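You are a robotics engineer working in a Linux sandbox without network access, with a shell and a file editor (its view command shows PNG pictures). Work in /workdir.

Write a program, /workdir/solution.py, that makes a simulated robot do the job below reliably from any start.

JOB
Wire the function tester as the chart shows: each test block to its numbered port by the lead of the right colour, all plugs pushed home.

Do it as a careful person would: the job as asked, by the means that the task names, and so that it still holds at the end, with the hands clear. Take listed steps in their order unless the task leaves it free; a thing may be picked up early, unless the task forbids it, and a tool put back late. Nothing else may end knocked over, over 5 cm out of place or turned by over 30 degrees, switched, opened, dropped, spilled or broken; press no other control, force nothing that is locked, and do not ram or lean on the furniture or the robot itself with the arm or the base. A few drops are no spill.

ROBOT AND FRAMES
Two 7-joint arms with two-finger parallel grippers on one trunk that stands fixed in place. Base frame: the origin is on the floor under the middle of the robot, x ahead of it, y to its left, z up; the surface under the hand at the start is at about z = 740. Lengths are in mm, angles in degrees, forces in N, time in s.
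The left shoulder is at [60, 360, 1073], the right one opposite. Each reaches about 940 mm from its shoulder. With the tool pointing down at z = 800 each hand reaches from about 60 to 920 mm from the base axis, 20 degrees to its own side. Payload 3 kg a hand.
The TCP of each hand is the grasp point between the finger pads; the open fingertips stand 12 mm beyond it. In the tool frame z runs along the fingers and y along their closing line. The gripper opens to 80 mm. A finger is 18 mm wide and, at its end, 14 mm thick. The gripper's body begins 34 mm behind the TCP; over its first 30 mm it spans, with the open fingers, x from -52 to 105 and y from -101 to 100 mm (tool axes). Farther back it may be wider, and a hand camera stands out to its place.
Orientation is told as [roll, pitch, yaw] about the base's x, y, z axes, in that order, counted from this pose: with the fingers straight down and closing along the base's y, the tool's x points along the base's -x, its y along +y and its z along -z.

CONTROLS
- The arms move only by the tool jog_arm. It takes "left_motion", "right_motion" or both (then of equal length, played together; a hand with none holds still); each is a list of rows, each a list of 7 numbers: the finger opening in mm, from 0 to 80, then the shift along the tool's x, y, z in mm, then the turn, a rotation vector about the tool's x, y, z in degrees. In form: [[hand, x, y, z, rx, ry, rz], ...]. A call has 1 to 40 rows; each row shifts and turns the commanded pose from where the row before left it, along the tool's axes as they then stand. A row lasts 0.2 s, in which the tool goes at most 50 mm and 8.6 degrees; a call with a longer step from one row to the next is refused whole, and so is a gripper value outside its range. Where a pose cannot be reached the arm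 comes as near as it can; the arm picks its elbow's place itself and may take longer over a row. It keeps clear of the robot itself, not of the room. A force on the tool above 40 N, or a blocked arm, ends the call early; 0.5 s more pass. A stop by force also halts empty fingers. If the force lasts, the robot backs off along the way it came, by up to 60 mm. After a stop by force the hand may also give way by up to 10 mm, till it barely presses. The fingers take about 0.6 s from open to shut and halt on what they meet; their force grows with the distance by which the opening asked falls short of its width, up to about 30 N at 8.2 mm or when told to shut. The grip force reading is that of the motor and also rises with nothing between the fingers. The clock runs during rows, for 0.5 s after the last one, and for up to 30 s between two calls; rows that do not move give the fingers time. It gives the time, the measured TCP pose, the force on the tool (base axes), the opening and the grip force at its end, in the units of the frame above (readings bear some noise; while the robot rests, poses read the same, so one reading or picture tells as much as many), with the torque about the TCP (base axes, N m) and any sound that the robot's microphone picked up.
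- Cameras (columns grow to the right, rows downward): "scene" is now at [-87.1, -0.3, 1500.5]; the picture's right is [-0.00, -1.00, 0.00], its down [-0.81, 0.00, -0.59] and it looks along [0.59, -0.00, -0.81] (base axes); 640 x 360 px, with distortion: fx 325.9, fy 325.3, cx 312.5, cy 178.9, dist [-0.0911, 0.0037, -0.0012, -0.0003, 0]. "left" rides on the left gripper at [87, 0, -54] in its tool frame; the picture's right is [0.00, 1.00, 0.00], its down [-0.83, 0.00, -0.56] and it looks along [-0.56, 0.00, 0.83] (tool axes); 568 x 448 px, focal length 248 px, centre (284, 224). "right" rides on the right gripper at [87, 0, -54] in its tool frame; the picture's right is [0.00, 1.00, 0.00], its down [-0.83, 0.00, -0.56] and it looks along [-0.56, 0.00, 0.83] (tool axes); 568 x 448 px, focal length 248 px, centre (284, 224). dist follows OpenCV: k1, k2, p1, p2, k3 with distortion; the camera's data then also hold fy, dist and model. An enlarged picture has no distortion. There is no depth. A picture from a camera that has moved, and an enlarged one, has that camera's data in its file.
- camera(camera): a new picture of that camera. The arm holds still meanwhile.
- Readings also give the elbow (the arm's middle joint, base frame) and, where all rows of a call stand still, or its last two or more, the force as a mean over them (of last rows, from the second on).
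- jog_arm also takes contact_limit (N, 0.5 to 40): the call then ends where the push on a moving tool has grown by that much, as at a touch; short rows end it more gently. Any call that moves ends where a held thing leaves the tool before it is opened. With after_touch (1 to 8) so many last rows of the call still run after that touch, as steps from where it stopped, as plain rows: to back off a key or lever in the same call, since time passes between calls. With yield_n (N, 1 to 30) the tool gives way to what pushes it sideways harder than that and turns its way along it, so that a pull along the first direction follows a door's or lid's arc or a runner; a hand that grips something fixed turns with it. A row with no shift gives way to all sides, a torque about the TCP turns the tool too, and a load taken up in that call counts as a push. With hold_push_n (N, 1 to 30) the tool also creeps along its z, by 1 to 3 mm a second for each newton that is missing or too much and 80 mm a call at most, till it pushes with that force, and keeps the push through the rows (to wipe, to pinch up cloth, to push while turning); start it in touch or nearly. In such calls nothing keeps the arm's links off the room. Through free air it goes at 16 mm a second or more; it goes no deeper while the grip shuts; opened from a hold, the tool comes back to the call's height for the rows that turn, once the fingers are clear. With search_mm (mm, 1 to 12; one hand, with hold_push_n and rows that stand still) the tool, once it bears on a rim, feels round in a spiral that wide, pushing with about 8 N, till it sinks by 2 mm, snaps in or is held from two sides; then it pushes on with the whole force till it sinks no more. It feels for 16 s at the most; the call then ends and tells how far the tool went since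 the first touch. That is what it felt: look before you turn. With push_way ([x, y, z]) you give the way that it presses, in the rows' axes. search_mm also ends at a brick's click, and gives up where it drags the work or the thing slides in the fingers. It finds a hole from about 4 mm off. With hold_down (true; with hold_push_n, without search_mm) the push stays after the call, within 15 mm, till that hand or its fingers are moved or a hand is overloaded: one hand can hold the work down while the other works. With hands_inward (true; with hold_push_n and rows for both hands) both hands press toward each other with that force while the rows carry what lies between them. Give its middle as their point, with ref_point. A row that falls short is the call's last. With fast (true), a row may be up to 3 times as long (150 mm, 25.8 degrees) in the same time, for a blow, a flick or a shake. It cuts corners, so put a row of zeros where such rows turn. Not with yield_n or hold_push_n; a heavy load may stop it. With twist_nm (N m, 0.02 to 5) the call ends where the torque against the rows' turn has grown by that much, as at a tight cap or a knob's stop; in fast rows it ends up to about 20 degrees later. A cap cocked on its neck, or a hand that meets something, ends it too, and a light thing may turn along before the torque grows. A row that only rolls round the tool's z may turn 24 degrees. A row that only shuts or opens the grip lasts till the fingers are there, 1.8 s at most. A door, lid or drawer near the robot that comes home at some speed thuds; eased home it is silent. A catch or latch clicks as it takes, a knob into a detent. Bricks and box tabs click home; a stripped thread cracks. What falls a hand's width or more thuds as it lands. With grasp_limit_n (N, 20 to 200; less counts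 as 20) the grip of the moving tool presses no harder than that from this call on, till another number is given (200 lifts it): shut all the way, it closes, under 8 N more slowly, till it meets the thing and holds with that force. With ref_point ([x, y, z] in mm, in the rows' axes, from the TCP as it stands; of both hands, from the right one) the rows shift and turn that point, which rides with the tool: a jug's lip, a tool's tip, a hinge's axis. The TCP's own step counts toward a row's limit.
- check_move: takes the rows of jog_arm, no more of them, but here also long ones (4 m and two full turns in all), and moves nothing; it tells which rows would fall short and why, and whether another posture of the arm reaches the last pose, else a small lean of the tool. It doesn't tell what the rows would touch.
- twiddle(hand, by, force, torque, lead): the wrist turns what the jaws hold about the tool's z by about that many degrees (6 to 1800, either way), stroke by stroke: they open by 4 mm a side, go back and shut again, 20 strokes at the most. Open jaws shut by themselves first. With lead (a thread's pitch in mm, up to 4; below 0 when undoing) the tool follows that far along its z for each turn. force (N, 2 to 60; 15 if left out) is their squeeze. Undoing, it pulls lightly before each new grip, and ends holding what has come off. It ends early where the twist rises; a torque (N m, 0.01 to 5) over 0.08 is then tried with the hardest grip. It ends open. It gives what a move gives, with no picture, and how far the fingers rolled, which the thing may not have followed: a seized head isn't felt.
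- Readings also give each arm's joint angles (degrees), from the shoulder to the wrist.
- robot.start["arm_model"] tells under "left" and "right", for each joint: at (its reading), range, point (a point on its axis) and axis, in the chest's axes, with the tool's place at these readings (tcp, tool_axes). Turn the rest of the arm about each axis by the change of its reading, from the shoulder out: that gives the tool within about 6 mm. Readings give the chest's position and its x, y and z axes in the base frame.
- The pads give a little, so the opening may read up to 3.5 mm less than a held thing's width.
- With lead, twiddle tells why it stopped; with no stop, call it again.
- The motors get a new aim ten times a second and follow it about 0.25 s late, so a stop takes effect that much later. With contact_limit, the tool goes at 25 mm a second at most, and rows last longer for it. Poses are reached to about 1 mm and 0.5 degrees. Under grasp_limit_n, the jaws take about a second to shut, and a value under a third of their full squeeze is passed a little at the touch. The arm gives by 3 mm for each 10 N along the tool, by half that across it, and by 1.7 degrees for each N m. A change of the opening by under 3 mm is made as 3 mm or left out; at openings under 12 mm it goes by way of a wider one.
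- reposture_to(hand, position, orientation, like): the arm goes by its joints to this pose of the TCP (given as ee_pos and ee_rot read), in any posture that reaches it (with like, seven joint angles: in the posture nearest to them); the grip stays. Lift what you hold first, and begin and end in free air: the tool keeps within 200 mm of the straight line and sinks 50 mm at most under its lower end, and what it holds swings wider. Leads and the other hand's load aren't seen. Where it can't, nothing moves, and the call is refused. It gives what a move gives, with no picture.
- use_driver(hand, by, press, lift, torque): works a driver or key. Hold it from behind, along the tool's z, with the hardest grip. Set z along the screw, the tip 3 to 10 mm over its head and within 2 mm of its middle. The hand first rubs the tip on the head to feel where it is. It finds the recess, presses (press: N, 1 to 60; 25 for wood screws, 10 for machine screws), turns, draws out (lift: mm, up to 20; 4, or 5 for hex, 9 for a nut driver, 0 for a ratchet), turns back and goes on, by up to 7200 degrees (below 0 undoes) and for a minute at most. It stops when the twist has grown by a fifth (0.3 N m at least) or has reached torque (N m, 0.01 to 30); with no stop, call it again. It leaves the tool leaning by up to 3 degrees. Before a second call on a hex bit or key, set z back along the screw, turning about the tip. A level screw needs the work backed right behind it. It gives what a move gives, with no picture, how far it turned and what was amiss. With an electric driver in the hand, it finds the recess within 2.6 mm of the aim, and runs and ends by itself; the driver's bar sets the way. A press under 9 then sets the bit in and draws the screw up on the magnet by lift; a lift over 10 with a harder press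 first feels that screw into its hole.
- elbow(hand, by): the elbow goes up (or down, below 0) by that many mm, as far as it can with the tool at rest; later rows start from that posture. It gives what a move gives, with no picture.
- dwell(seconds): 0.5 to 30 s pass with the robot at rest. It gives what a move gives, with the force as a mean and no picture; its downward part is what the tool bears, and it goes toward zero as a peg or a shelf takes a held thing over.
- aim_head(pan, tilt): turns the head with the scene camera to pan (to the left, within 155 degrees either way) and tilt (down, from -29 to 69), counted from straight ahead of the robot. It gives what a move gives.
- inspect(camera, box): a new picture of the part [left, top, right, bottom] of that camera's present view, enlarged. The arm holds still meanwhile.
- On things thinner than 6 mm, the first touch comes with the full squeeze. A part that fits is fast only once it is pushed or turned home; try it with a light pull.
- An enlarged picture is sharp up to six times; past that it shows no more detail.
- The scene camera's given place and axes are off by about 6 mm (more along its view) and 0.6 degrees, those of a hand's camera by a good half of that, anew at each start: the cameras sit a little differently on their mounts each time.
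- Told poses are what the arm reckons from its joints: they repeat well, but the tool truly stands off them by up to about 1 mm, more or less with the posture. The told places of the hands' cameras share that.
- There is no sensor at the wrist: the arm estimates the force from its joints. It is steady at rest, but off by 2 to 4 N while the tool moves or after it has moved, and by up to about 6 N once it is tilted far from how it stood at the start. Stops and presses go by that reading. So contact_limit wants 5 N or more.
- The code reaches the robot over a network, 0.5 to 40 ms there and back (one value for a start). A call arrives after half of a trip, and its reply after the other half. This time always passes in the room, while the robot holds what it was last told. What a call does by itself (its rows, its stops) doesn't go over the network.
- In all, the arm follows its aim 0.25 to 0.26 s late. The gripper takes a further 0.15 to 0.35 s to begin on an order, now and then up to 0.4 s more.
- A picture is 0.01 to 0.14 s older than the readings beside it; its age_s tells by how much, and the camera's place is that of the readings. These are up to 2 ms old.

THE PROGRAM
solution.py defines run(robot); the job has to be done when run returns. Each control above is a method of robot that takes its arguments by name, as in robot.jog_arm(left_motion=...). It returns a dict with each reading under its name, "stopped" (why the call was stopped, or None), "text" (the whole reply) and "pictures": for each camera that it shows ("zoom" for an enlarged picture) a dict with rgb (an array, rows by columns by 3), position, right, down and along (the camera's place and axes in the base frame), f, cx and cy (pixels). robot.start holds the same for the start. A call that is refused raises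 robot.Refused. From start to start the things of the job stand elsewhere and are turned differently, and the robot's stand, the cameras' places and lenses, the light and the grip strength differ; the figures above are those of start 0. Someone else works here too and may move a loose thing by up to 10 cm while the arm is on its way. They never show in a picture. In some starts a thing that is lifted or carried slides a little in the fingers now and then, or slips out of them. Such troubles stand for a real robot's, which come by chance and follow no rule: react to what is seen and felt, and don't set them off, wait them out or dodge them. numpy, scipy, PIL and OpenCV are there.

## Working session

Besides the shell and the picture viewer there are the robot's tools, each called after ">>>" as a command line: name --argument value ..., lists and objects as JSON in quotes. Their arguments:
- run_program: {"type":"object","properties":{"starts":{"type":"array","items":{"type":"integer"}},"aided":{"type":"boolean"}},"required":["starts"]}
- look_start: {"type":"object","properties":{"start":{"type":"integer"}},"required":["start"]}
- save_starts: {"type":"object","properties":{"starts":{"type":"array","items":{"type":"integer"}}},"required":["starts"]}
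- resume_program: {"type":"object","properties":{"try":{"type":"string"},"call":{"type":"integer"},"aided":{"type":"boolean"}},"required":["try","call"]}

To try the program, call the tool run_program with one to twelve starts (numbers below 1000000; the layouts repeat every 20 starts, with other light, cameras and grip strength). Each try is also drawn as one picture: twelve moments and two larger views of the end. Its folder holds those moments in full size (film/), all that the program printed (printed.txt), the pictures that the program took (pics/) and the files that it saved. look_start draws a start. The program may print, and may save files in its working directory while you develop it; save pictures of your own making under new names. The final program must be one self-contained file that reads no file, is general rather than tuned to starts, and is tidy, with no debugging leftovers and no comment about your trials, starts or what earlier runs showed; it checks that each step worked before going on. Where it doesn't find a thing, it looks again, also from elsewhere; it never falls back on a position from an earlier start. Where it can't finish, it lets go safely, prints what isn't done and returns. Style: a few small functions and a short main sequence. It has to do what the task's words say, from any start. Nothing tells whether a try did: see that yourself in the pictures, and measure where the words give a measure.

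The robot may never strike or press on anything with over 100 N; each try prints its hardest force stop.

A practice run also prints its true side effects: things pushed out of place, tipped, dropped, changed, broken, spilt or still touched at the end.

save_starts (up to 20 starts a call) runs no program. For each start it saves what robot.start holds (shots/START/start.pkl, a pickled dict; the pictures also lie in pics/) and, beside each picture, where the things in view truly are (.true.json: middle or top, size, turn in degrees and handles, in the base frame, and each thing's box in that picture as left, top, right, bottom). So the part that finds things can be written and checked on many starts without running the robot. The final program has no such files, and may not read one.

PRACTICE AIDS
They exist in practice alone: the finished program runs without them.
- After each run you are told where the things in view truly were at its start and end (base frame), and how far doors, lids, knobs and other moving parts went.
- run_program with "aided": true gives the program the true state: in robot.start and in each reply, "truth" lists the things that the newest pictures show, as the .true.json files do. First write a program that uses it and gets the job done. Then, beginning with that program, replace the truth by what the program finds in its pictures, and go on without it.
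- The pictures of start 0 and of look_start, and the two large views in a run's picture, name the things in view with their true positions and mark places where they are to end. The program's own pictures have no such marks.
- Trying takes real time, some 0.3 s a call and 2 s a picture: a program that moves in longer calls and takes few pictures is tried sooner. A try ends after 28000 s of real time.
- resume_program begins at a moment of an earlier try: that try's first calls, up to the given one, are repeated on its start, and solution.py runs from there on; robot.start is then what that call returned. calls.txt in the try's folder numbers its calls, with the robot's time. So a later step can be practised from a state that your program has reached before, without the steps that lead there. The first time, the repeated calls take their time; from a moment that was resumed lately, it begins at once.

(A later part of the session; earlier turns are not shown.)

```bash
cd /workdir && sed -e 's/  */ /g' runs/014_start10/log.txt | cut -c1-190 | head -95
```

```text
red 4 [570.5 64. 780.7] 0.009535591045274495 seen [ 447. -169.1 747.5] -89.89480565348856
seat [552.5 64. 789.1] pose [ 447. -164.6 755.4] -89.89480565348856
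down [-0.2 0.2 0.5] -89.7 14.9 w 28.5 F [ 0.3 0.6 -0.9] T [ 0. -2. 11.] | [449.0, -168.0, 747.0] [ 2.2 -3.6 -8.9] -97.0 90 [740.0, 755.0]
grip [-0.2 0.2 0.4] -89.7 14.9 w 14.4 F [ 0.3 0.8 -0.9] T [-1. 0. 9.] | [447.0, -168.0, 748.0] [ 0.2 -3.6 -7.8] 76.0 90 [740.0, 755.0]
ready [-21.7 -0.2 0.4] -0.1 15.1 w 14.4 F [ 1.1 0.9 -0.4] T [-10. 12. 4.] | [535.0, 64.0, 781.0] [ 4.2 0.2 -8.5] -163.0 91 [773.0, 789.0]
near 0 [-14.8 -0.1 -0.4] -0.1 15.1 w 14.4 F [ 1.4 1.3 -0.3] T [-24. 17. -4.] | [542.0, 64.0, 780.0] [ 4.3 0.1 -8.7] -163.0 91 [773.0, 788.0]
 in 0 [-13.2 -0.1 -0.5] -0.1 15.1 w 14.4 F [ 0.2 1.7 -0.4] T [-27. 10. 1.] | [544.0, 64.0, 780.0] [ 4.7 0.1 -8.6] -165.0 91 [773.0, 788.0]
 in 1 [-10.9 -0.2 -0.4] -0.1 15.1 w 14.0 F [0. 1.6 0.2] T [-22. 10. 1.] | [546.0, 64.0, 780.0] [ 4.4 0.2 -8.7] -164.0 91 [773.0, 788.0]
 in 2 [-9.1 -0.1 -0.3] -0.1 15.1 w 14.0 F [ 0.1 1.2 -0.5] T [-16. 7. 12.] | [548.0, 64.0, 780.0] [ 4.6 0.1 -8.8] -164.0 91 [773.0, 788.0]
 in 3 [-7.9 0.8 -0.7] 0.2 14.6 w 14.0 F [-1.9 2. -3. ] T [-4. 21. 17.] | [549.0, 65.0, 780.0] [ 4.4 0.2 -8.4] 39.0 90 [773.0, 788.0]
 in 4 [-7.7 0.8 -0.8] 0.3 14.6 w 14.0 F [-3.2 2.4 -2.6] T [-8. 17. 16.] | [549.0, 65.0, 780.0] [ 4.2 0.2 -8.3] 19.0 90 [773.0, 788.0]
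 in 5 [-5.2 0.8 -0.7] 0.3 14.6 w 14.0 F [-4.5 2.7 -2.3] T [-14. 18. 17.] | [551.0, 65.0, 780.0] [ 3.7 0.2 -8.4] 20.0 90 [773.0, 788.0]
 in 6 [-4.1 0.7 -0.5] 0.3 14.6 w 14.0 F [-6. 2.1 -1.8] T [-11. 15. 17.] | [552.0, 65.0, 780.0] [ 3.6 0.3 -8.6] 21.0 90 [773.0, 788.0]
 in 7 [-3.2 0.9 -0.6] 0.3 14.5 w 14.0 F [-9.2 0.7 -1.5] T [-15. 18. 14.] | [553.0, 65.0, 780.0] [ 3.7 0.1 -8.5] 25.0 90 [772.0, 788.0]
 in 8 [-2.5 0.8 -0.6] 0.2 14.4 w 14.0 F [-12. -0.2 -0.6] T [-20. 20. 13.] | [554.0, 65.0, 780.0] [ 4. 0.2 -8.5] 26.0 90 [772.0, 788.0]
 in 9 [ 1.3 0.8 -0.7] 0.2 14.6 w 14.0 F [-7.7 1.3 -2.4] T [-17. 5. 16.] heard: snap | [558.0, 65.0, 780.0] [ 4.2 0.2 -8.4] 25.0 90 [772.0, 788.0]
 in 10 [ 1.9 1. -0.6] 0.2 14.5 w 14.0 F [-10.3 0.6 -1.9] T [-20. 7. 16.] | [558.0, 65.0, 780.0] [ 3.6 0. -8.5] 29.0 90 [772.0, 788.0]
 in 11 [ 2. 1. -0.5] 0.3 14.4 w 14.0 F [-17. -1.8 -0.4] T [-22. 9. 11.] | [558.0, 65.0, 780.0] [ 3.5 0. -8.6] 31.0 90 [772.0, 788.0]
pushed [ 2. 1. -0.5] 0.3 14.4 w 14.0 F [-17. -1.8 -0.4] T [-22. 9. 11.] | [558.0, 65.0, 780.0] [ 3.5 0. -8.6] 31.0 90 [772.0, 788.0]
 out 0 [ 2. 1. -0.6] 0.2 14.5 w 14.0 F [-12. 0. -1.6] T [-21. 8. 15.] | [558.0, 65.0, 780.0] [ 3.5 0. -8.5] 30.0 90 [772.0, 788.0]
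 out 1 [ 2. 1. -0.6] 0.2 14.6 w 14.0 F [-7.1 1.9 -2.6] T [-20. 5. 19.] | [558.0, 65.0, 780.0] [ 3.5 0. -8.5] 27.0 90 [772.0, 788.0]
 out 2 [ 1.9 1. -0.6] 0.2 14.7 w 14.0 F [-2. 3.4 -3.5] T [-17. 6. 23.] | [558.0, 65.0, 780.0] [ 3.6 0. -8.5] 16.0 90 [772.0, 788.0]
 out 3 [ 1.9 0.9 -0.6] 0.3 14.8 w 14.0 F [ 2.6 5.1 -5. ] T [-16. 4. 27.] | [558.0, 65.0, 780.0] [ 3.6 0.1 -8.5] -37.0 90 [773.0, 788.0]
 out 4 [ 1.8 0.8 -0.7] 0.3 14.9 w 14.0 F [ 7.6 6.7 -6.2] T [-15. 4. 32.] | [558.0, 65.0, 780.0] [ 3.7 0.2 -8.4] -139.0 90 [772.0, 788.0]
 out 5 [-0.2 0.7 -0.9] 0.3 14.9 w 14.0 F [ 8.6 7.4 -6.1] T [-19. 12. 31.] | [556.0, 65.0, 780.0] [ 3.7 0.3 -8.2] -128.0 90 [772.0, 788.0]
 out 6 [-5.8 0.7 -0.7] 0.3 14.7 w 14.0 F [-0.3 3.6 -3.4] T [-12. 12. 19.] heard: pop | [551.0, 65.0, 780.0] [ 4.3 0.3 -8.4] 7.0 90 [773.0, 788.0]
 out 7 [-7.1 0.8 -0.4] 0.1 14.7 w 14.0 F [-0.1 1.4 -3.7] T [-20. 25. 13.] | [549.0, 65.0, 780.0] [ 3.6 0.2 -8.7] 15.0 90 [773.0, 788.0]
 out 8 [-9. -0.2 -0.4] 0.1 14.9 w 14.0 F [ 0.8 1.3 -0.7] T [-28. 17. 13.] | [547.0, 64.0, 780.0] [ 3.5 0.2 -8.7] 0.0 90 [773.0, 788.0]
 out 9 [-10.9 0.1 -0.3] 0.1 14.9 w 14.0 F [ 1.1 1.1 -0.6] T [-27. 14. 15.] | [545.0, 64.0, 780.0] [ 3.4 -0.1 -8.8] 0.0 90 [773.0, 788.0]
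 out 10 [-12.5 0. 0.7] 0.1 14.9 w 14.0 F [ 1.3 0.8 -1. ] T [-22. 15. 24.] | [544.0, 64.0, 781.0] [ 4. 0. -8.8] 0.0 90 [774.0, 789.0]
 out 11 [-14.5 0.1 0.5] 0.1 14.9 w 14.0 F [ 1.6 0.7 -1.7] T [-16. 17. 25.] | [542.0, 64.0, 781.0] [ 4. -0.1 -8.6] 0.0 90 [774.0, 789.0]
 out 12 [-16.6 -0.1 0.4] 0.1 14.9 w 14.0 F [ 1.1 0.5 -1.2] T [-13. 19. 24.] | [540.0, 64.0, 781.0] [ 4.1 0.1 -8.5] 0.0 90 [773.0, 789.0]
 out 13 [-18.6 -0.1 0.2] 0.1 14.9 w 14.0 F [ 0.7 0.9 -1.5] T [-13. 18. 18.] | [538.0, 64.0, 781.0] [ 4.1 0.1 -8.3] 0.0 90 [773.0, 789.0]
out [-18.6 -0.1 0.2] 0.1 14.9 w 14.0 F [ 0.7 0.9 -1.5] T [-13. 18. 18.] | [538.0, 64.0, 781.0] [ 4.1 0.1 -8.3] 0.0 90 [773.0, 789.0]
near 1.5 [-15.6 -0.1 1.2] 0.1 14.8 w 14.0 F [ 0.2 1.4 -1.3] T [-17. 17. 21.] | [541.0, 64.0, 781.0] [ 4.1 0.1 -9.3] 1.0 85 [772.0, 790.0]
 in 0 [-13.9 -0.1 1.1] 0.1 14.9 w 14.0 F [ 0.3 0.7 -0.4] T [-11. 15. 26.] | [543.0, 64.0, 781.0] [ 4.4 0.1 -9.2] 1.0 85 [772.0, 790.0]
 in 1 [-11.7 -0.3 1.1] 0.1 14.9 w 14.0 F [ 0.2 0.6 -0.3] T [-9. 12. 16.] | [545.0, 64.0, 781.0] [ 4.2 0.3 -9.2] 1.0 85 [772.0, 791.0]
 in 2 [-9.8 -0.1 1.1] 0.1 14.9 w 14.0 F [ 0.5 0.6 -0.1] T [-11. 19. 11.] | [547.0, 64.0, 781.0] [ 4.3 0.1 -9.2] 1.0 85 [772.0, 791.0]
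 in 3 [-7.6 -0.2 1.1] 0.1 14.9 w 14.0 F [ 0.4 -0.1 -0.6] T [-10. 16. 11.] | [549.0, 64.0, 781.0] [ 4.1 0.2 -9.2] 1.0 85 [772.0, 791.0]
 in 4 [-6.6 0.8 2. ] 0.2 14.9 w 14.0 F [-2.9 1.1 1.6] T [-15. 8. 13.] | [550.0, 65.0, 782.0] [ 4.1 0.2 -9.1] 0.0 85 [772.0, 791.0]
 in 5 [-5.4 0.9 1.9] 0.1 14.9 w 14.0 F [-4.9 -1.2 2.8] T [-18. 10. 10.] | [551.0, 65.0, 782.0] [ 3.9 0.1 -9. ] 1.0 85 [772.0, 791.0]
 in 6 [-4.7 0.8 2.3] 0.3 14.8 w 14.0 F [-8.3 -0.7 3.4] T [-18. 11. 13.] | [552.0, 65.0, 782.0] [ 4.2 0.2 -9.4] 1.0 85 [772.0, 791.0]
 in 7 [-3.2 0.8 2. ] 0.1 14.7 w 14.0 F [-9.8 -2.3 3.2] T [-29. 13. 6.] | [553.0, 65.0, 782.0] [ 3.7 0.2 -9.1] 2.0 85 [772.0, 791.0]
 in 8 [-3. 0.7 2. ] 0.2 14.7 w 14.0 F [-12.2 -1.2 3.1] T [-30. 14. 8.] | [553.0, 65.0, 782.0] [ 3.5 0.3 -9.1] 1.0 85 [772.0, 791.0]
 in 9 [-2.6 1. 2.1] 0.2 14.6 w 14.0 F [-16.3 -2.3 3.6] T [-31. 22. 9.] | [554.0, 65.0, 782.0] [ 4.1 0. -9.2] 2.0 85 [772.0, 791.0]
 in 10 [-2.1 1. 2.1] 0.2 14.4 w 14.0 F [-20.2 -3.8 4.6] T [-31. 25. 6.] | [554.0, 65.0, 782.0] [ 3.6 0. -9.2] 2.0 85 [772.0, 792.0]
 in 11 [1.7 0.8 1.5] 0.2 14.6 w 14.0 F [-17.3 -2.9 3.1] T [-17. 20. 7.] heard: snap | [558.0, 65.0, 782.0] [ 3.8 0.2 -8.6] 2.0 85 [772.0, 791.0]
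pushed [1.7 0.8 1.5] 0.2 14.6 w 14.0 F [-17.3 -2.9 3.1] T [-17. 20. 7.] heard: snap | [558.0, 65.0, 782.0] [ 3.8 0.2 -8.6] 2.0 85 [772.0, 791.0]
 out 0 [1.7 0.8 1.5] 0.2 14.6 w 14.0 F [-12.3 -0.9 0.8] T [-16. 19. 10.] | [558.0, 65.0, 782.0] [ 3.8 0.2 -8.6] 2.0 85 [772.0, 791.0]
 out 1 [1.6 0.8 1.5] 0.2 14.7 w 14.0 F [-7.4 0.9 -0.2] T [-15. 17. 14.] | [558.0, 65.0, 781.0] [ 3.9 0.2 -9.6] 1.0 85 [772.0, 791.0]
 out 2 [1.6 0.7 1.5] 0.2 14.9 w 14.0 F [-2.4 2.4 -1.3] T [-13. 13. 18.] | [558.0, 65.0, 781.0] [ 3.9 0.3 -9.6] 0.0 86 [772.0, 791.0]
 out 3 [1.6 0.7 1.4] 0.3 15.0 w 14.0 F [ 2.8 4.1 -2.4] T [-10. 12. 22.] | [558.0, 65.0, 781.0] [ 3.9 0.3 -9.5] 0.0 86 [772.0, 791.0]
 out 4 [1.5 0.7 1.4] 0.2 15.1 w 14.0 F [ 7.1 3.6 -2.7] T [-13. 10. 21.] | [558.0, 65.0, 781.0] [ 4. 0.3 -9.5] 0.0 86 [772.0, 791.0]
 out 5 [0.4 0.7 1.5] 0.3 15.1 w 14.0 F [ 9.8 6.5 -3.6] T [-14. 2. 27.] | [557.0, 65.0, 781.0] [ 4.1 0.3 -9.6] -1.0 86 [772.0, 791.0]
 out 6 [-1.8 1. 1.7] 0.2 15.2 w 14.0 F [ 9.7 4.5 -2.7] T [-8. 0. 24.] | [555.0, 65.0, 782.0] [ 4.3 0. -8.8] -1.0 86 [772.0, 791.0]
 out 7 [-7.5 0.5 1.6] 0.1 14.9 w 14.0 F [ 1. 0.5 -0.6] T [-17. 2. 13.] heard: pop | [549.0, 65.0, 782.0] [ 4. 0.5 -8.7] 1.0 86 [772.0, 791.0]
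 out 8 [-9. 0.7 1.5] 0.1 14.9 w 14.0 F [ 1. 0.7 -0.3] T [-17. 0. 11.] | [547.0, 65.0, 781.0] [ 3.5 0.3 -9.6] 1.0 86 [772.0, 791.0]
 out 9 [-11. 0.7 1.6] 0.1 14.9 w 14.0 F [ 0.1 1.4 -0.3] T [-22. -15. 5.] | [545.0, 65.0, 781.0] [ 3.5 0.3 -9.7] 1.0 86 [772.0, 791.0]
 out 10 [-13.2 0.6 1.6] 0.1 14.9 w 14.0 F [ 1. 0.7 -0.4] T [-16. -7. 1.] | [543.0, 65.0, 781.0] [ 3.7 0.4 -9.7] 1.0 86 [772.0, 791.0]
 out 11 [-15.1 0.7 1.5] 0.1 14.9 w 14.0 F [ 0.7 1.5 -0.3] T [-23. -4. 1.] | [541.0, 65.0, 781.0] [ 3.6 0.3 -9.6] 1.0 86 [772.0, 791.0]
 out 12 [-17.2 0.8 1.4] 0.1 14.9 w 14.0 F [0.9 1.5 0.2] T [-17. 4. 7.] | [539.0, 65.0, 781.0] [ 3.7 0.2 -9.5] 1.0 86 [772.0, 791.0]
 out 13 [-19.3 0.4 1.3] 0.1 14.9 w 14.0 F [0.7 1.8 0.4] T [-20. 2. 8.] | [537.0, 65.0, 781.0] [ 3.8 0.6 -9.4] 1.0 86 [772.0, 791.0]
out [-19.3 0.4 1.3] 0.1 14.9 w 14.0 F [0.7 1.8 0.4] T [-20. 2. 8.] | [537.0, 65.0, 781.0] [ 3.8 0.6 -9.4] 1.0 86 [772.0, 791.0]
near -1.5 [-14.6 -0.4 -1.4] 0.1 14.9 w 14.0 F [ 0. 1.4 -0.5] T [-16. -1. 11.] | [542.0, 64.0, 778.0] [ 4.1 0.4 -9.7] 1.0 86 [769.0, 788.0]
 in 0 [-12.8 -0.1 -1.5] 0.1 14.9 w 14.0 F [ 0.8 1.4 -0.2] T [-16. 12. 11.] | [544.0, 64.0, 778.0] [ 4.3 0.1 -9.6] 1.0 86 [769.0, 788.0]
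 in 1 [-11.1 -0.1 -1.2] 0.1 14.9 w 14.0 F [ 0.5 1.2 -0.3] T [-22. 3. 10.] | [545.0, 64.0, 779.0] [ 3.6 0.1 -8.9] 1.0 86 [769.0, 788.0]
 in 2 [-9.3 -0.4 -1.3] 0.1 14.9 w 14.0 F [ 1.4 0.6 -1.4] T [-16. 14. 9.] | [547.0, 64.0, 779.0] [ 3.8 0.4 -8.8] 1.0 86 [769.0, 788.0]
 in 3 [-7.4 -0.2 -1.1] 0.1 14.8 w 14.0 F [ 0.4 0.8 -0.8] T [-25. 12. 6.] | [549.0, 64.0, 779.0] [ 3.9 0.2 -9. ] 1.0 86 [769.0, 788.0]
 in 4 [-7.4 -0.1 -1. ] 0.1 14.7 w 14.0 F [-4.1 -0.7 0.1] T [-25. 13. 2.] | [549.0, 64.0, 779.0] [ 3.9 0.1 -9.1] 2.0 85 [769.0, 788.0]
 in 5 [-7.3 -0.1 -1. ] 0.1 14.6 w 14.0 F [-8.9 -2.3 1.3] T [-26. 16. -2.] | [549.0, 64.0, 779.0] [ 3.8 0.1 -9.1] 3.0 85 [769.0, 788.0]
 in 6 [-7.3 0. -0.9] 0.1 14.5 w 14.0 F [-14.1 -4. 2.2] T [-28. 17. -7.] | [549.0, 64.0, 779.0] [ 3.8 0. -9.2] 3.0 85 [769.0, 788.0]
 in 7 [-7.2 0.1 -0.9] 0.1 14.3 w 14.0 F [-18.8 -5.6 3.4] T [-29. 23. -11.] | [549.0, 64.0, 779.0] [ 3.7 -0.1 -9.2] 4.0 85 [769.0, 788.0]
 in 8 [-7.2 0.2 -0.8] 0.1 14.2 w 14.0 F [-24. -7.2 4.5] T [-32. 25. -15.] | [549.0, 64.0, 779.0] [ 3.7 -0.2 -9.3] 5.0 85 [769.0, 789.0]
 in 9 [-7. 0.4 -0.9] 0.1 14.0 w 14.0 F [-29.1 -8.8 5.4] T [-34. 29. -20.] | [549.0, 64.0, 779.0] [ 3.5 -0.4 -9.2] 6.0 85 [769.0, 789.0]
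pushed [-7. 0.4 -0.9] 0.1 14.0 w 14.0 F [-29.1 -8.8 5.4] T [-34. 29. -20.] | [549.0, 64.0, 779.0] [ 3.5 -0.4 -9.2] 6.0 85 [769.0, 789.0]
 out 0 [-7. 0.4 -1. ] 0.1 14.2 w 14.0 F [-24.1 -7.4 4.3] T [-33. 26. -16.] | [549.0, 64.0, 779.0] [ 3.5 -0.4 -9.1] 6.0 85 [769.0, 789.0]
 out 1 [-7.1 0.4 -1. ] 0.1 14.3 w 14.0 F [-19. -5.8 3.1] T [-30. 23. -12.] | [549.0, 64.0, 779.0] [ 3.6 -0.4 -9.1] 5.0 85 [769.0, 788.0]
 out 2 [-7.1 0.4 -1.1] 0.1 14.5 w 14.0 F [-14. -4. 2.3] T [-28. 18. -6.] | [549.0, 64.0, 779.0] [ 3.6 -0.4 -9. ] 5.0 85 [769.0, 788.0]
 out 3 [-7.1 0.4 -1.1] 0.1 14.6 w 14.0 F [-9. -2.3 1.1] T [-26. 16. -2.] | [549.0, 64.0, 779.0] [ 3.6 -0.4 -9. ] 4.0 85 [769.0, 788.0]
 out 4 [-7.2 0.3 -1.2] 0.1 14.7 w 14.0 F [-4.2 -0.7 0.1] T [-24. 13. 2.] | [549.0, 64.0, 779.0] [ 3.7 -0.3 -8.9] 3.0 85 [769.0, 788.0]
 out 5 [-7.2 0.3 -1.2] 0.1 14.9 w 14.0 F [ 1.1 0.7 -0.8] T [-21. 11. 7.] | [549.0, 64.0, 779.0] [ 3.7 -0.3 -8.9] 3.0 86 [769.0, 788.0]
 out 6 [-8.8 0.1 -1.4] 0.1 14.9 w 14.0 F [ 1. 1. -1.4] T [-13. 12. 2.] | [547.0, 64.0, 779.0] [ 3.3 -0.1 -8.7] 3.0 86 [769.0, 788.0]
 out 7 [-10.9 0.3 -1.5] 0.1 14.9 w 14.0 F [ 1.1 1.1 -1.9] T [-15. 7. 7.] | [545.0, 64.0, 779.0] [ 3.4 -0.3 -8.6] 2.0 86 [769.0, 788.0]
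 out 8 [-12.9 0.3 -1.2] 0.1 14.9 w 14.0 F [ 1. 0.3 -1.9] T [-9. 5. 8.] | [543.0, 64.0, 779.0] [ 3.4 -0.3 -8.9] 2.0 86 [769.0, 788.0]
 out 9 [-14.9 0.3 -1.3] 0.1 14.9 w 14.0 F [ 2.1 0.6 -1.1] T [-12. 15. 12.] | [541.0, 64.0, 778.0] [ 3.4 -0.3 -9.8] 2.0 86 [769.0, 788.0]
 out 10 [-16.9 0.3 -1.5] 0.1 14.9 w 14.0 F [ 1.8 0.6 -0.8] T [-14. 13. 11.] | [539.0, 64.0, 778.0] [ 3.4 -0.3 -9.6] 2.0 86 [769.0, 788.0]
 out 11 [-18.9 0.4 -1.5] 0.1 14.9 w 14.0 F [ 1.6 1.6 -0.3] T [-20. 12. 6.] | [537.0, 64.0, 778.0] [ 3.4 -0.4 -9.6] 2.0 86 [769.0, 788.0]
 out 12 [-21. 0.4 -1.7] 0.1 14.9 w 14.0 F [1.8 1.4 0.1] T [-18. 8. 3.] | [535.0, 64.0, 778.0] [ 3.5 -0.4 -9.4] 2.0 86 [769.0, 788.0]
 out 13 [-23. 0.2 -1.6] 0.1 14.9 w 14.0 F [ 1.5 0.6 -0.6] T [-9. 6. 1.] | [533.0, 64.0, 778.0] [ 3.5 -0.2 -9.5] 2.0 86 [769.0, 788.0]
out [-23. 0.2 -1.6] 0.1 14.9 w 14.0 F [ 1.5 0.6 -0.6] T [-9. 6. 1.] | [533.0, 64.0, 778.0] [ 3.5 -0.2 -9.5] 2.0 86 [769.0, 788.0]
near 3 [-15.3 0.1 3.4] -0.4 14.8 w 14.0 F [ 1.2 0.5 -1.6] T [-4. 5. -4.] | [541.0, 64.0, 783.0] [ 3.8 -0.1 -9.5] -3.0 85 [774.0, 793.0]
 in 0 [-13.2 -0.2 3.5] -0.4 14.8 w 14.0 F [ 1.4 0.4 -2.3] T [-11. 5. 2.] | [543.0, 64.0, 783.0] [ 3.7 0.2 -9.6] -3.0 85 [774.0, 793.0]
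 in 1 [-11. -0.3 3.6] -0.4 14.8 w 14.0 F [ 1.5 0. -1.6] T [-8. 0. 5.] | [545.0, 64.0, 783.0] [ 3.5 0.3 -9.7] -3.0 85 [774.0, 793.0]
 in 2 [-9.1 -0.1 3.5] -0.4 14.8 w 14.0 F [ 1. 0.9 -1.4] T [-16. -1. 1.] | [547.0, 64.0, 783.0] [ 3.6 0.1 -9.6] -3.0 85 [774.0, 793.0]
 in 3 [-7.1 -0.2 3.3] -0.4 14.8 w 14.0 F [ 0.6 1.2 -1.2] T [-16. -5. 3.] | [549.0, 64.0, 783.0] [ 3.6 0.2 -9.4] -3.0 85 [774.0, 793.0]
```

```bash
cd /workdir && sed -e 's/  */ /g' -e 's/T \[[^]]*\]//' runs/014_start10/log.txt | cut -c1-170 | sed -n '96,104p'; echo; sed -e 's/  */ /g' -e 's/T \[[^]]*\]//' runs/014_start2/log.txt | cut -c1-170 | grep -v ' out [0-9]' | head -70
```

```text
 in 4 [-6.8 0.7 2.4] -0.2 14.6 w 14.0 F [-1.8 3.7 -1.4]  | [549.0, 65.0, 782.0] [ 3.3 0.3 -9.5] -4.0 84 [773.0, 792.0]
 in 5 [-5.5 0.7 2.4] -0.2 14.6 w 14.0 F [-2.8 3.1 -0.7]  | [551.0, 65.0, 782.0] [ 4. 0.3 -9.5] -4.0 84 [773.0, 792.0]
 in 6 [-4.3 0.8 2.7] -0.2 14.5 w 14.0 F [-5.4 2.2 -0.3]  | [552.0, 65.0, 782.0] [ 3.8 0.2 -9.8] -3.0 84 [772.0, 792.0]
 in 7 [-3.5 1. 2.5] -0.2 14.4 w 14.0 F [-8.7 0.8 0.3]  | [552.0, 65.0, 782.0] [ 3. 0. -9.6] -3.0 84 [772.0, 792.0]
 in 8 [-3.1 1.1 2.5] -0.2 14.3 w 14.0 F [-11.5 -0.1 0.8]  | [553.0, 65.0, 782.0] [ 3.6 -0.1 -9.6] -2.0 84 [772.0, 792.0]
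 in 9 [-2.8 0.8 2.6] -0.2 14.2 w 14.0 F [-15.8 -1.3 1.5]  | [553.0, 65.0, 782.0] [ 3.3 0.2 -9.7] -2.0 84 [772.0, 792.0]
 in 10 [-2.3 0.8 2.6] -0.2 14.2 w 14.0 F [-19.1 -2.6 2.2]  | [554.0, 65.0, 782.0] [ 3.8 0.2 -9.7] -2.0 84 [772.0, 792.0]
 in 11 [-2. 1.1 2.4] -0.2 14.1 w 14.0 F [-23.7 -4. 2.9]  | [554.0, 65.0, 782.0] [ 3.5 -0.1 -9.5] -1.0 84 [772.0, 792.0]
pushed [-2. 1.1 2.4] -0.2 14.1 w 14.0 F [-23.7 -4. 2.9]  | [554.0, 65.0, 782.0] [ 3.5 -0.1 -9.5] -1.0 84 [772.0, 792.0]

white 9 [ 523.4 -360.8 780.4] -0.015332395601097124 seen [ 386.5 -239.5 747.5] -86.26024768432438
seat [ 505.4 -360.8 788.9] pose [ 386.2 -235. 755.4] -86.26024768432438
down [0.3 0.3 0.6] -86.2 14.9 w 28.3 F [ 1.2 0.3 -0.8]  | [388.0, -244.0, 747.0] [ 1.5 -9.3 -9. ] -80.0 90 [740.0, 755.0]
grip [0.3 0.3 0.6] -86.2 14.9 w 14.5 F [ 0.9 1.6 -0.5]  | [388.0, -243.0, 748.0] [ 1.5 -8.3 -8. ] 96.0 91 [740.0, 756.0]
ready [-22.2 0.3 0.2] -0.3 15.0 w 14.5 F [0.7 1.5 0. ]  | [493.0, -362.0, 781.0] [ 9.8 -1.5 -8.1] 154.0 91 [773.0, 789.0]
near 0 [-15. 1.7 -0.7] 0.4 14.4 w 14.5 F [-3.2 4.2 0.5]  | [500.0, -360.0, 780.0] [ 9.6 -0.9 -8.2] -129.0 90 [772.0, 787.0]
 in 0 [-13.4 1.9 -0.6] 0.4 14.4 w 14.5 F [-5.6 4. 0.9]  | [501.0, -360.0, 780.0] [ 9. -1.1 -8.3] -127.0 90 [772.0, 787.0]
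 in 1 [-11.8 1.9 -0.3] 0.4 14.4 w 14.5 F [-7.9 4.7 1.4]  | [503.0, -360.0, 780.0] [ 9.4 -1.1 -8.6] -122.0 90 [772.0, 788.0]
 in 2 [-11.3 2.2 -0.4] 0.4 14.3 w 14.5 F [-10. 5. 2.]  | [503.0, -360.0, 780.0] [ 8.9 -1.4 -8.5] -114.0 90 [772.0, 788.0]
 in 3 [-10.2 1.9 -0.4] 0.4 14.2 w 14.5 F [-14.1 4.9 3. ]  | [504.0, -360.0, 780.0] [ 8.8 -1.1 -8.5] -99.0 90 [772.0, 788.0]
 in 4 [-6.2 2. -0.4] 0.3 14.3 w 14.5 F [-8.8 5.5 1.5]  heard: snap | [508.0, -360.0, 780.0] [ 8.8 -1.2 -8.5] -121.0 90 [772.0, 788.0]
 in 5 [-6.1 2. -0.3] 0.4 14.2 w 14.5 F [-14.3 5.5 2.8]  | [509.0, -360.0, 780.0] [ 9.7 -1.2 -8.6] -100.0 90 [772.0, 788.0]
 in 6 [-6.1 2. -0.3] 0.3 14.1 w 14.5 F [-20.3 4.5 4.3]  | [509.0, -360.0, 780.0] [ 9.7 -1.2 -8.6] -76.0 90 [772.0, 788.0]
 in 7 [-6. 2. -0.2] 0.3 14.0 w 14.5 F [-22.9 5. 5.1]  | [509.0, -360.0, 780.0] [ 9.6 -1.2 -8.7] -65.0 90 [772.0, 788.0]
 in 8 [-6. 2. -0.2] 0.4 13.9 w 14.5 F [-28.3 4.7 6.4]  | [509.0, -360.0, 780.0] [ 9.6 -1.2 -8.7] -44.0 90 [772.0, 788.0]
pushed [-6. 2. -0.2] 0.4 13.9 w 14.5 F [-28.3 4.7 6.4]  | [509.0, -360.0, 780.0] [ 9.6 -1.2 -8.7] -44.0 90 [772.0, 788.0]
out [-22.8 0.3 -0.5] -0.0 14.5 w 14.5 F [-0.3 -0.3 -0.4]  | [492.0, -362.0, 780.0] [ 9.4 -1.5 -8.4] -148.0 90 [772.0, 788.0]
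near 1.5 [-15.3 0. 0.9] 0.2 14.6 w 14.5 F [-3.7 0. -1. ]  | [499.0, -362.0, 781.0] [ 8.9 -1.2 -8.8] -162.0 90 [774.0, 789.0]
 in 0 [-14.1 1.7 -0.1] 0.4 14.5 w 14.5 F [-4.2 5. -1.9]  | [500.0, -360.0, 780.0] [ 8.7 -0.9 -8.8] -70.0 90 [773.0, 788.0]
 in 1 [-13.1 1.6 -0.4] 0.5 14.4 w 14.5 F [-6.3 5.4 -2. ]  | [501.0, -360.0, 780.0] [ 8.7 -0.8 -8.5] -60.0 90 [773.0, 788.0]
 in 2 [-11.6 1.7 -0.2] 0.4 14.4 w 14.5 F [-7.4 5.1 -1.4]  | [503.0, -360.0, 780.0] [ 9.2 -0.9 -8.7] -58.0 90 [772.0, 788.0]
 in 3 [-10.7 1.7 -0.2] 0.5 14.3 w 14.5 F [-11.2 4.7 -0.1]  | [504.0, -360.0, 780.0] [ 9.3 -0.9 -8.7] -48.0 90 [772.0, 788.0]
 in 4 [-9.8 2. 0.1] 0.5 14.2 w 14.5 F [-14.5 4.4 1. ]  | [505.0, -360.0, 780.0] [ 9.4 -1.2 -9. ] -40.0 90 [772.0, 788.0]
 in 5 [-5.9 1.9 -0.3] 0.4 14.4 w 14.5 F [-8.6 6. -1.7]  heard: snap | [508.0, -360.0, 780.0] [ 8.5 -1.1 -8.6] -50.0 90 [772.0, 788.0]
 in 6 [-5.9 1.9 -0.2] 0.4 14.3 w 14.5 F [-13.9 5.2 -0.5]  | [509.0, -360.0, 780.0] [ 9.5 -1.1 -8.7] -41.0 90 [772.0, 788.0]
 in 7 [-5.8 1.9 -0.2] 0.4 14.1 w 14.5 F [-19.5 5. 0.8]  | [509.0, -360.0, 780.0] [ 9.4 -1.1 -8.7] -34.0 89 [772.0, 788.0]
 in 8 [-5.7 1.9 -0.1] 0.4 14.0 w 14.5 F [-24.9 5.3 2.2]  | [509.0, -360.0, 780.0] [ 9.3 -1.1 -8.8] -28.0 89 [772.0, 788.0]
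 in 9 [-5.7 2. -0.1] 0.5 13.9 w 14.5 F [-30.6 4.9 3.6]  | [509.0, -360.0, 780.0] [ 9.3 -1.2 -8.8] -21.0 89 [772.0, 788.0]
pushed [-5.7 2. -0.1] 0.5 13.9 w 14.5 F [-30.6 4.9 3.6]  | [509.0, -360.0, 780.0] [ 9.3 -1.2 -8.8] -21.0 89 [772.0, 788.0]
out [-21.5 0. 2.1] 0.1 14.8 w 14.5 F [0.2 1.2 1. ]  | [493.0, -362.0, 782.0] [ 9.1 -1.2 -9. ] -33.0 89 [774.0, 790.0]
near -1.5 [-15.4 0.1 -2. ] -0.3 14.7 w 14.5 F [0.3 1.1 0.6]  | [499.0, -362.0, 778.0] [ 9. -1.3 -8.9] -11.0 89 [770.0, 786.0]
 in 0 [-14.9 1. -1.6] -0.1 14.7 w 14.5 F [-5.1 2.7 1.4]  | [500.0, -361.0, 779.0] [ 9.5 -1.2 -8.3] -12.0 89 [771.0, 787.0]
 in 1 [-13. 1.6 -0.6] 0.2 15.1 w 14.5 F [-5.5 4.3 3. ]  | [502.0, -360.0, 780.0] [ 9.6 -0.8 -8.3] -146.0 90 [772.0, 787.0]
 in 2 [-11.5 1.8 -0.5] 0.2 15.1 w 14.5 F [-8.3 5. 3. ]  | [503.0, -360.0, 780.0] [ 9.1 -1. -8.4] -144.0 90 [772.0, 787.0]
 in 3 [-10.8 1.9 -0.4] 0.2 15.0 w 14.5 F [-10.9 4.9 4.1]  | [504.0, -360.0, 780.0] [ 9.4 -1.1 -8.5] -143.0 90 [772.0, 787.0]
 in 4 [-10.1 1.9 -0.5] 0.2 15.0 w 14.5 F [-14.3 4.3 4.3]  | [504.0, -360.0, 780.0] [ 8.7 -1.1 -8.4] -132.0 90 [772.0, 787.0]
 in 5 [-6. 2.2 -0.6] 0.2 15.1 w 14.5 F [-8.5 3.6 3.8]  heard: snap | [508.0, -360.0, 780.0] [ 8.6 -1.4 -8.3] -148.0 90 [772.0, 788.0]
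 in 6 [-5.9 2.2 -0.6] 0.2 14.9 w 14.5 F [-15.1 3.8 5.4]  | [509.0, -360.0, 780.0] [ 9.5 -1.4 -8.3] -137.0 90 [772.0, 787.0]
 in 7 [-5.8 2.3 -0.5] 0.2 14.8 w 14.5 F [-21.1 3.8 6.5]  | [509.0, -360.0, 780.0] [ 9.4 -1.5 -8.4] -85.0 90 [772.0, 787.0]
 in 8 [-5.8 2.3 -0.5] 0.2 14.8 w 14.5 F [-24.1 3.3 7.2]  | [509.0, -360.0, 780.0] [ 9.4 -1.5 -8.4] -31.0 90 [772.0, 787.0]
 in 9 [-5.7 2.4 -0.6] 0.3 14.6 w 14.5 F [-28.8 3.2 8.5]  | [509.0, -360.0, 780.0] [ 9.3 -1.6 -8.3] 114.0 90 [772.0, 787.0]
pushed [-5.7 2.4 -0.6] 0.3 14.6 w 14.5 F [-28.8 3.2 8.5]  | [509.0, -360.0, 780.0] [ 9.3 -1.6 -8.3] 114.0 90 [772.0, 787.0]
out [-22.7 -0.2 -2. ] -0.1 15.1 w 14.5 F [0.5 0.6 0.7]  | [492.0, -362.0, 779.0] [ 9.3 -1. -7.9] 170.0 91 [771.0, 786.0]
near 3 [-15.4 0. 3.2] -0.2 14.6 w 14.5 F [1.6 0.8 1.2]  | [499.0, -362.0, 784.0] [ 9. -1.2 -8.1] 146.0 90 [776.0, 791.0]
 in 0 [-15.3 0.3 2.8] -0.1 14.5 w 14.5 F [-5. 0.9 2.8]  | [499.0, -362.0, 783.0] [ 8.9 -1.5 -8.7] 97.0 90 [776.0, 791.0]
 in 1 [-15.3 0.4 2.8] -0.1 14.4 w 14.5 F [-11.1 1.4 3.8]  | [499.0, -362.0, 783.0] [ 8.9 -1.6 -8.7] 50.0 90 [776.0, 791.0]
 in 2 [-15.2 0.3 2.8] -0.0 14.3 w 14.5 F [-16.7 2. 5.1]  | [499.0, -362.0, 783.0] [ 8.8 -1.5 -8.7] 38.0 90 [776.0, 791.0]
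 in 3 [-15.2 0.4 2.9] -0.0 14.1 w 14.5 F [-22.4 1.1 6.6]  | [499.0, -362.0, 783.0] [ 8.8 -1.6 -8.8] 35.0 90 [776.0, 791.0]
 in 4 [-15.1 0.5 2.9] -0.1 14.0 w 14.5 F [-28.2 0.7 7.4]  | [499.0, -362.0, 783.0] [ 8.7 -1.7 -8.8] 34.0 90 [776.0, 791.0]
pushed [-15.1 0.5 2.9] -0.1 14.0 w 14.5 F [-28.2 0.7 7.4]  | [499.0, -362.0, 783.0] [ 8.7 -1.7 -8.8] 34.0 90 [776.0, 791.0]
out [-32.7 0.4 2.9] -0.1 14.6 w 14.5 F [2.2 1. 0.6]  | [482.0, -362.0, 783.0] [ 9.3 -1.6 -8.8] 134.0 90 [776.0, 791.0]
```

```bash
cd /workdir && grep -E '^STEP|>>>' runs/013_start3/log.txt | cut -c1-150 | sed -n '1,60p'; ls runs/013_start3/film
```

```text
STEP 1 lay_out yellow 2 left cost 76 open 68 [441.4  86.8  12.7] 145 0 -> [386.6 106.7  21. ] 90 gap 81 1.9s
STEP 2 lay_out yellow 3 right cost 54 open 20 [ 426.8 -134.3   12.7] -67 0 -> [ 305.7 -268.1   21. ] -90 gap 95 1.6s
>>> Trying otherwise: the right hand did not get where it was sent.
STEP 3 lay_out yellow 3 right cost 105 open 20 [404.7 -37.6  12.7] -88 0 -> [ 306.  -128.1   21. ] -90 gap 118 1.2s
STEP 4 rake red 0 left cost 205 open 0 [504.5 110.7  15.7] 0 35 -> [437.6 110.9  15.7] 0 gap 18 0.9s
STEP 5 lay_out red 0 left cost 87 open 43 [438.9 130.6  14. ] 116 -9 -> [386.7 180.7  21. ] 90 gap 84 1.3s
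>>> Trying otherwise: the left hand did not get where it was sent.
STEP 6 lay_out red 0 left cost 92 open 53 [436.5 110.5  12.7] 137 0 -> [386.7 160.7  21. ] 90 gap 86 1.3s
STEP 7 lay_out red 4 right cost 128 open 53 [440.5 -97.2  12.7] -120 0 -> [ 369.8 -216.2   21. ] -90 gap 82 0.8s
STEP 8 lay_out red 4 right cost 53 open 20 [ 396.6 -292.    12.7] -37 0 -> [ 380.9 -354.4   21. ] -87 gap 125 0.7s
STEP 9 plug_in red 4 right cost 231 open 28 [ 383.8 -421.    15.4] -75 15.0 -> [504.5  63.3  46.7] 0 gap 137 0.6s
STEP 10 plug_in red 0 left cost 119 open 28 [414.4  99.2  15.4] 45 15.0 -> [505.3 403.   46.7] 0 gap 108 0.5s
STEP 11 plug_in green 8 right cost 260 open 28 [ 356.7 -307.1   15.4] -83 15.0 -> [ 503.8 -196.    46.7] 0 gap 165 0.5s
STEP 12 plug_in green 5 left cost 194 open 28 [326.6  96.6  19.9] 87 15.0 -> [504.3  18.5  51.2] 0 gap 196 0.5s
STEP 13 plug_in yellow 3 left cost 204 open 28 [ 452.4 -215.2   19.9] -25 15.0 -> [504.6 108.3  51.2] 0 gap 69 0.5s
>>> Trying otherwise: the left hand did not get where it was sent.
STEP 14 plug_in yellow 2 left cost 285 open 28 [360.1  63.1  19.9] 67 15.0 -> [504.8 213.   51.2] 0 gap 162 0.5s
>>> Trying otherwise: the plug did not snap in.
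STEP 15 plug_in blue 6 right cost 229 open 28 [ 407.9 -212.9   15.4] -79 15.0 -> [504.2 -26.4  46.7] 0 gap 114 0.5s
STEP 16 plug_in blue 1 left cost 175 open 28 [324.  306.9  15.4] 98 15.0 -> [505.  307.9  46.7] 0 gap 199 0.6s
STEP 17 lay_out yellow 3 left cost 127 open 20 [322.7  48.2  12.7] -32 0 -> [336.6  42.   21. ] -82 gap 200 0.7s
STEP 18 plug_in white 7 left cost 290 open 28 [353.6 220.8  19.9] 91 15.0 -> [504.1 -71.3  51.2] 0 gap 169 0.6s
STEP 19 plug_in white 9 right cost 161 open 28 [ 339.8 -156.1   15.4] -124 15.0 -> [ 503.5 -310.8   46.7] 0 gap 182 0.5s
STEP 20 lay_out yellow 3 left cost 72 open 20 [393.1   9.6  12.7] 115 0 -> [362.5  65.8  21. ] 90 gap 129 0.5s
>>> Trying otherwise: the yellow cord is no longer there.
STEP 21 lay_out yellow 3 left cost 83 open 20 [381.6  31.5  12.7] 121 0 -> [362.5  85.8  21. ] 90 gap 141 0.5s
>>> Trying otherwise: the yellow cord is no longer there.
STEP 22 lay_out yellow 3 left cost 107 open 43 [371.4  48.8  12.7] 77 0 -> [362.6 105.8  21. ] 90 gap 151 0.5s
>>> Trying otherwise: the yellow cord is no longer there.
STEP 23 plug_in yellow 2 left cost 242 open 28 [411.8 268.8  19.9] 71 15.0 -> [504.8 213.   51.2] 0 gap 111 0.5s
>>> Trying otherwise: the left hand did not get where it was sent.
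STEP 24 lay_out yellow 2 left cost 47 open 20 [397.1 207.5  12.7] 68 0 -> [354.8 210.8  21. ] 90 gap 126 0.8s
>>> Trying otherwise: the left hand did not get where it was sent.
STEP 25 lay_out yellow 3 left cost 97 open 68 [357.8  63.7  12.7] 45 0 -> [362.5  85.8  21. ] 90 gap 165 0.7s
>>> Trying otherwise: the yellow cord is no longer there.
STEP 26 lay_out yellow 2 left cost 56 open 20 [388.7 189.3  12.7] 59 0 -> [354.8 190.8  21. ] 90 gap 134 0.9s
>>> Trying otherwise: the left hand did not get where it was sent.
STEP 27 lay_out yellow 3 right cost 2069 open 20 [394.6  -0.6  12.7] -58 0 -> [362.4  55.8  21. ] -90 gap 128 0.9s
>>> Trying otherwise: the right hand did not get where it was sent.
STEP 28 lay_out yellow 3 left cost 2062 open 20 [372.9  17.6  12.7] 130 0 -> [362.4  53.8  21. ] 90 gap 149 1.2s
>>> Trying otherwise: the left hand does not hold what it should.
STEP 29 lay_out yellow 3 left cost 2071 open 20 [359.4  33.4  12.7] 126 0 -> [362.5  73.8  21. ] 90 gap 163 1.1s
>>> Trying otherwise: the left hand does not hold what it should.
STEP 30 lay_out yellow 3 left cost 2071 open 20 [359.1  32.8  12.7] 127 0 -> [362.5  73.8  21. ] 90 gap 163 1.2s
>>> Trying otherwise: the left hand does not hold what it should.
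STEP 31 lay_out yellow 3 left cost 2092 open 43 [345.3  59.4  12.7] 59 0 -> [362.6 103.8  21. ] 90 gap 177 1.2s
STEP 32 lay_out yellow 2 left cost 65 open 20 [417.5 165.   12.7] 40 0 -> [362.5 158.8  21. ] 90 gap 105 0.6s
>>> Trying otherwise: the left hand did not get where it was sent.
STEP 33 lay_out yellow 2 left cost 98 open 33 [399.8 154.4  12.7] 3 0 -> [340.9 141.1  21. ] 78 gap 123 0.6s
STEP 34 plug_in yellow 3 left cost 223 open 28 [415.4 -29.2  19.9] -20 15.0 -> [504.6 108.3  51.2] 0 gap 107 0.5s
>>> Trying otherwise: the yellow plug does not lie free where it was seen.
STEP 35 plug_in yellow 2 left cost 245 open 28 [381.2 203.4  19.9] 12 15.0 -> [504.8 213.   51.2] 0 gap 142 0.4s
>>> Trying otherwise: the left hand does not hold what it should.
STEP 36 lay_out yellow 2 left cost 43 open 20 [332.5 165.9  12.7] 71 0 -> [338.6 128.8  21. ] 90 gap 190 0.7s
STEP 37 lay_out yellow 3 left cost 34 open 20 [487.6 540.1  12.7] 41 0 -> [363.7 563.8  21. ] 90 gap 36 2.2s
>>> Trying otherwise: the yellow cord is no longer there.
>>> Not done: no hand can get at a loose lead.
00_0s.png
01_65s.png
02_108s.png
03_197s.png
04_396s.png
05_551s.png
06_630s.png
07_706s.png
08_817s.png
09_921s.png
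10_956s.png
11_992s.png
```

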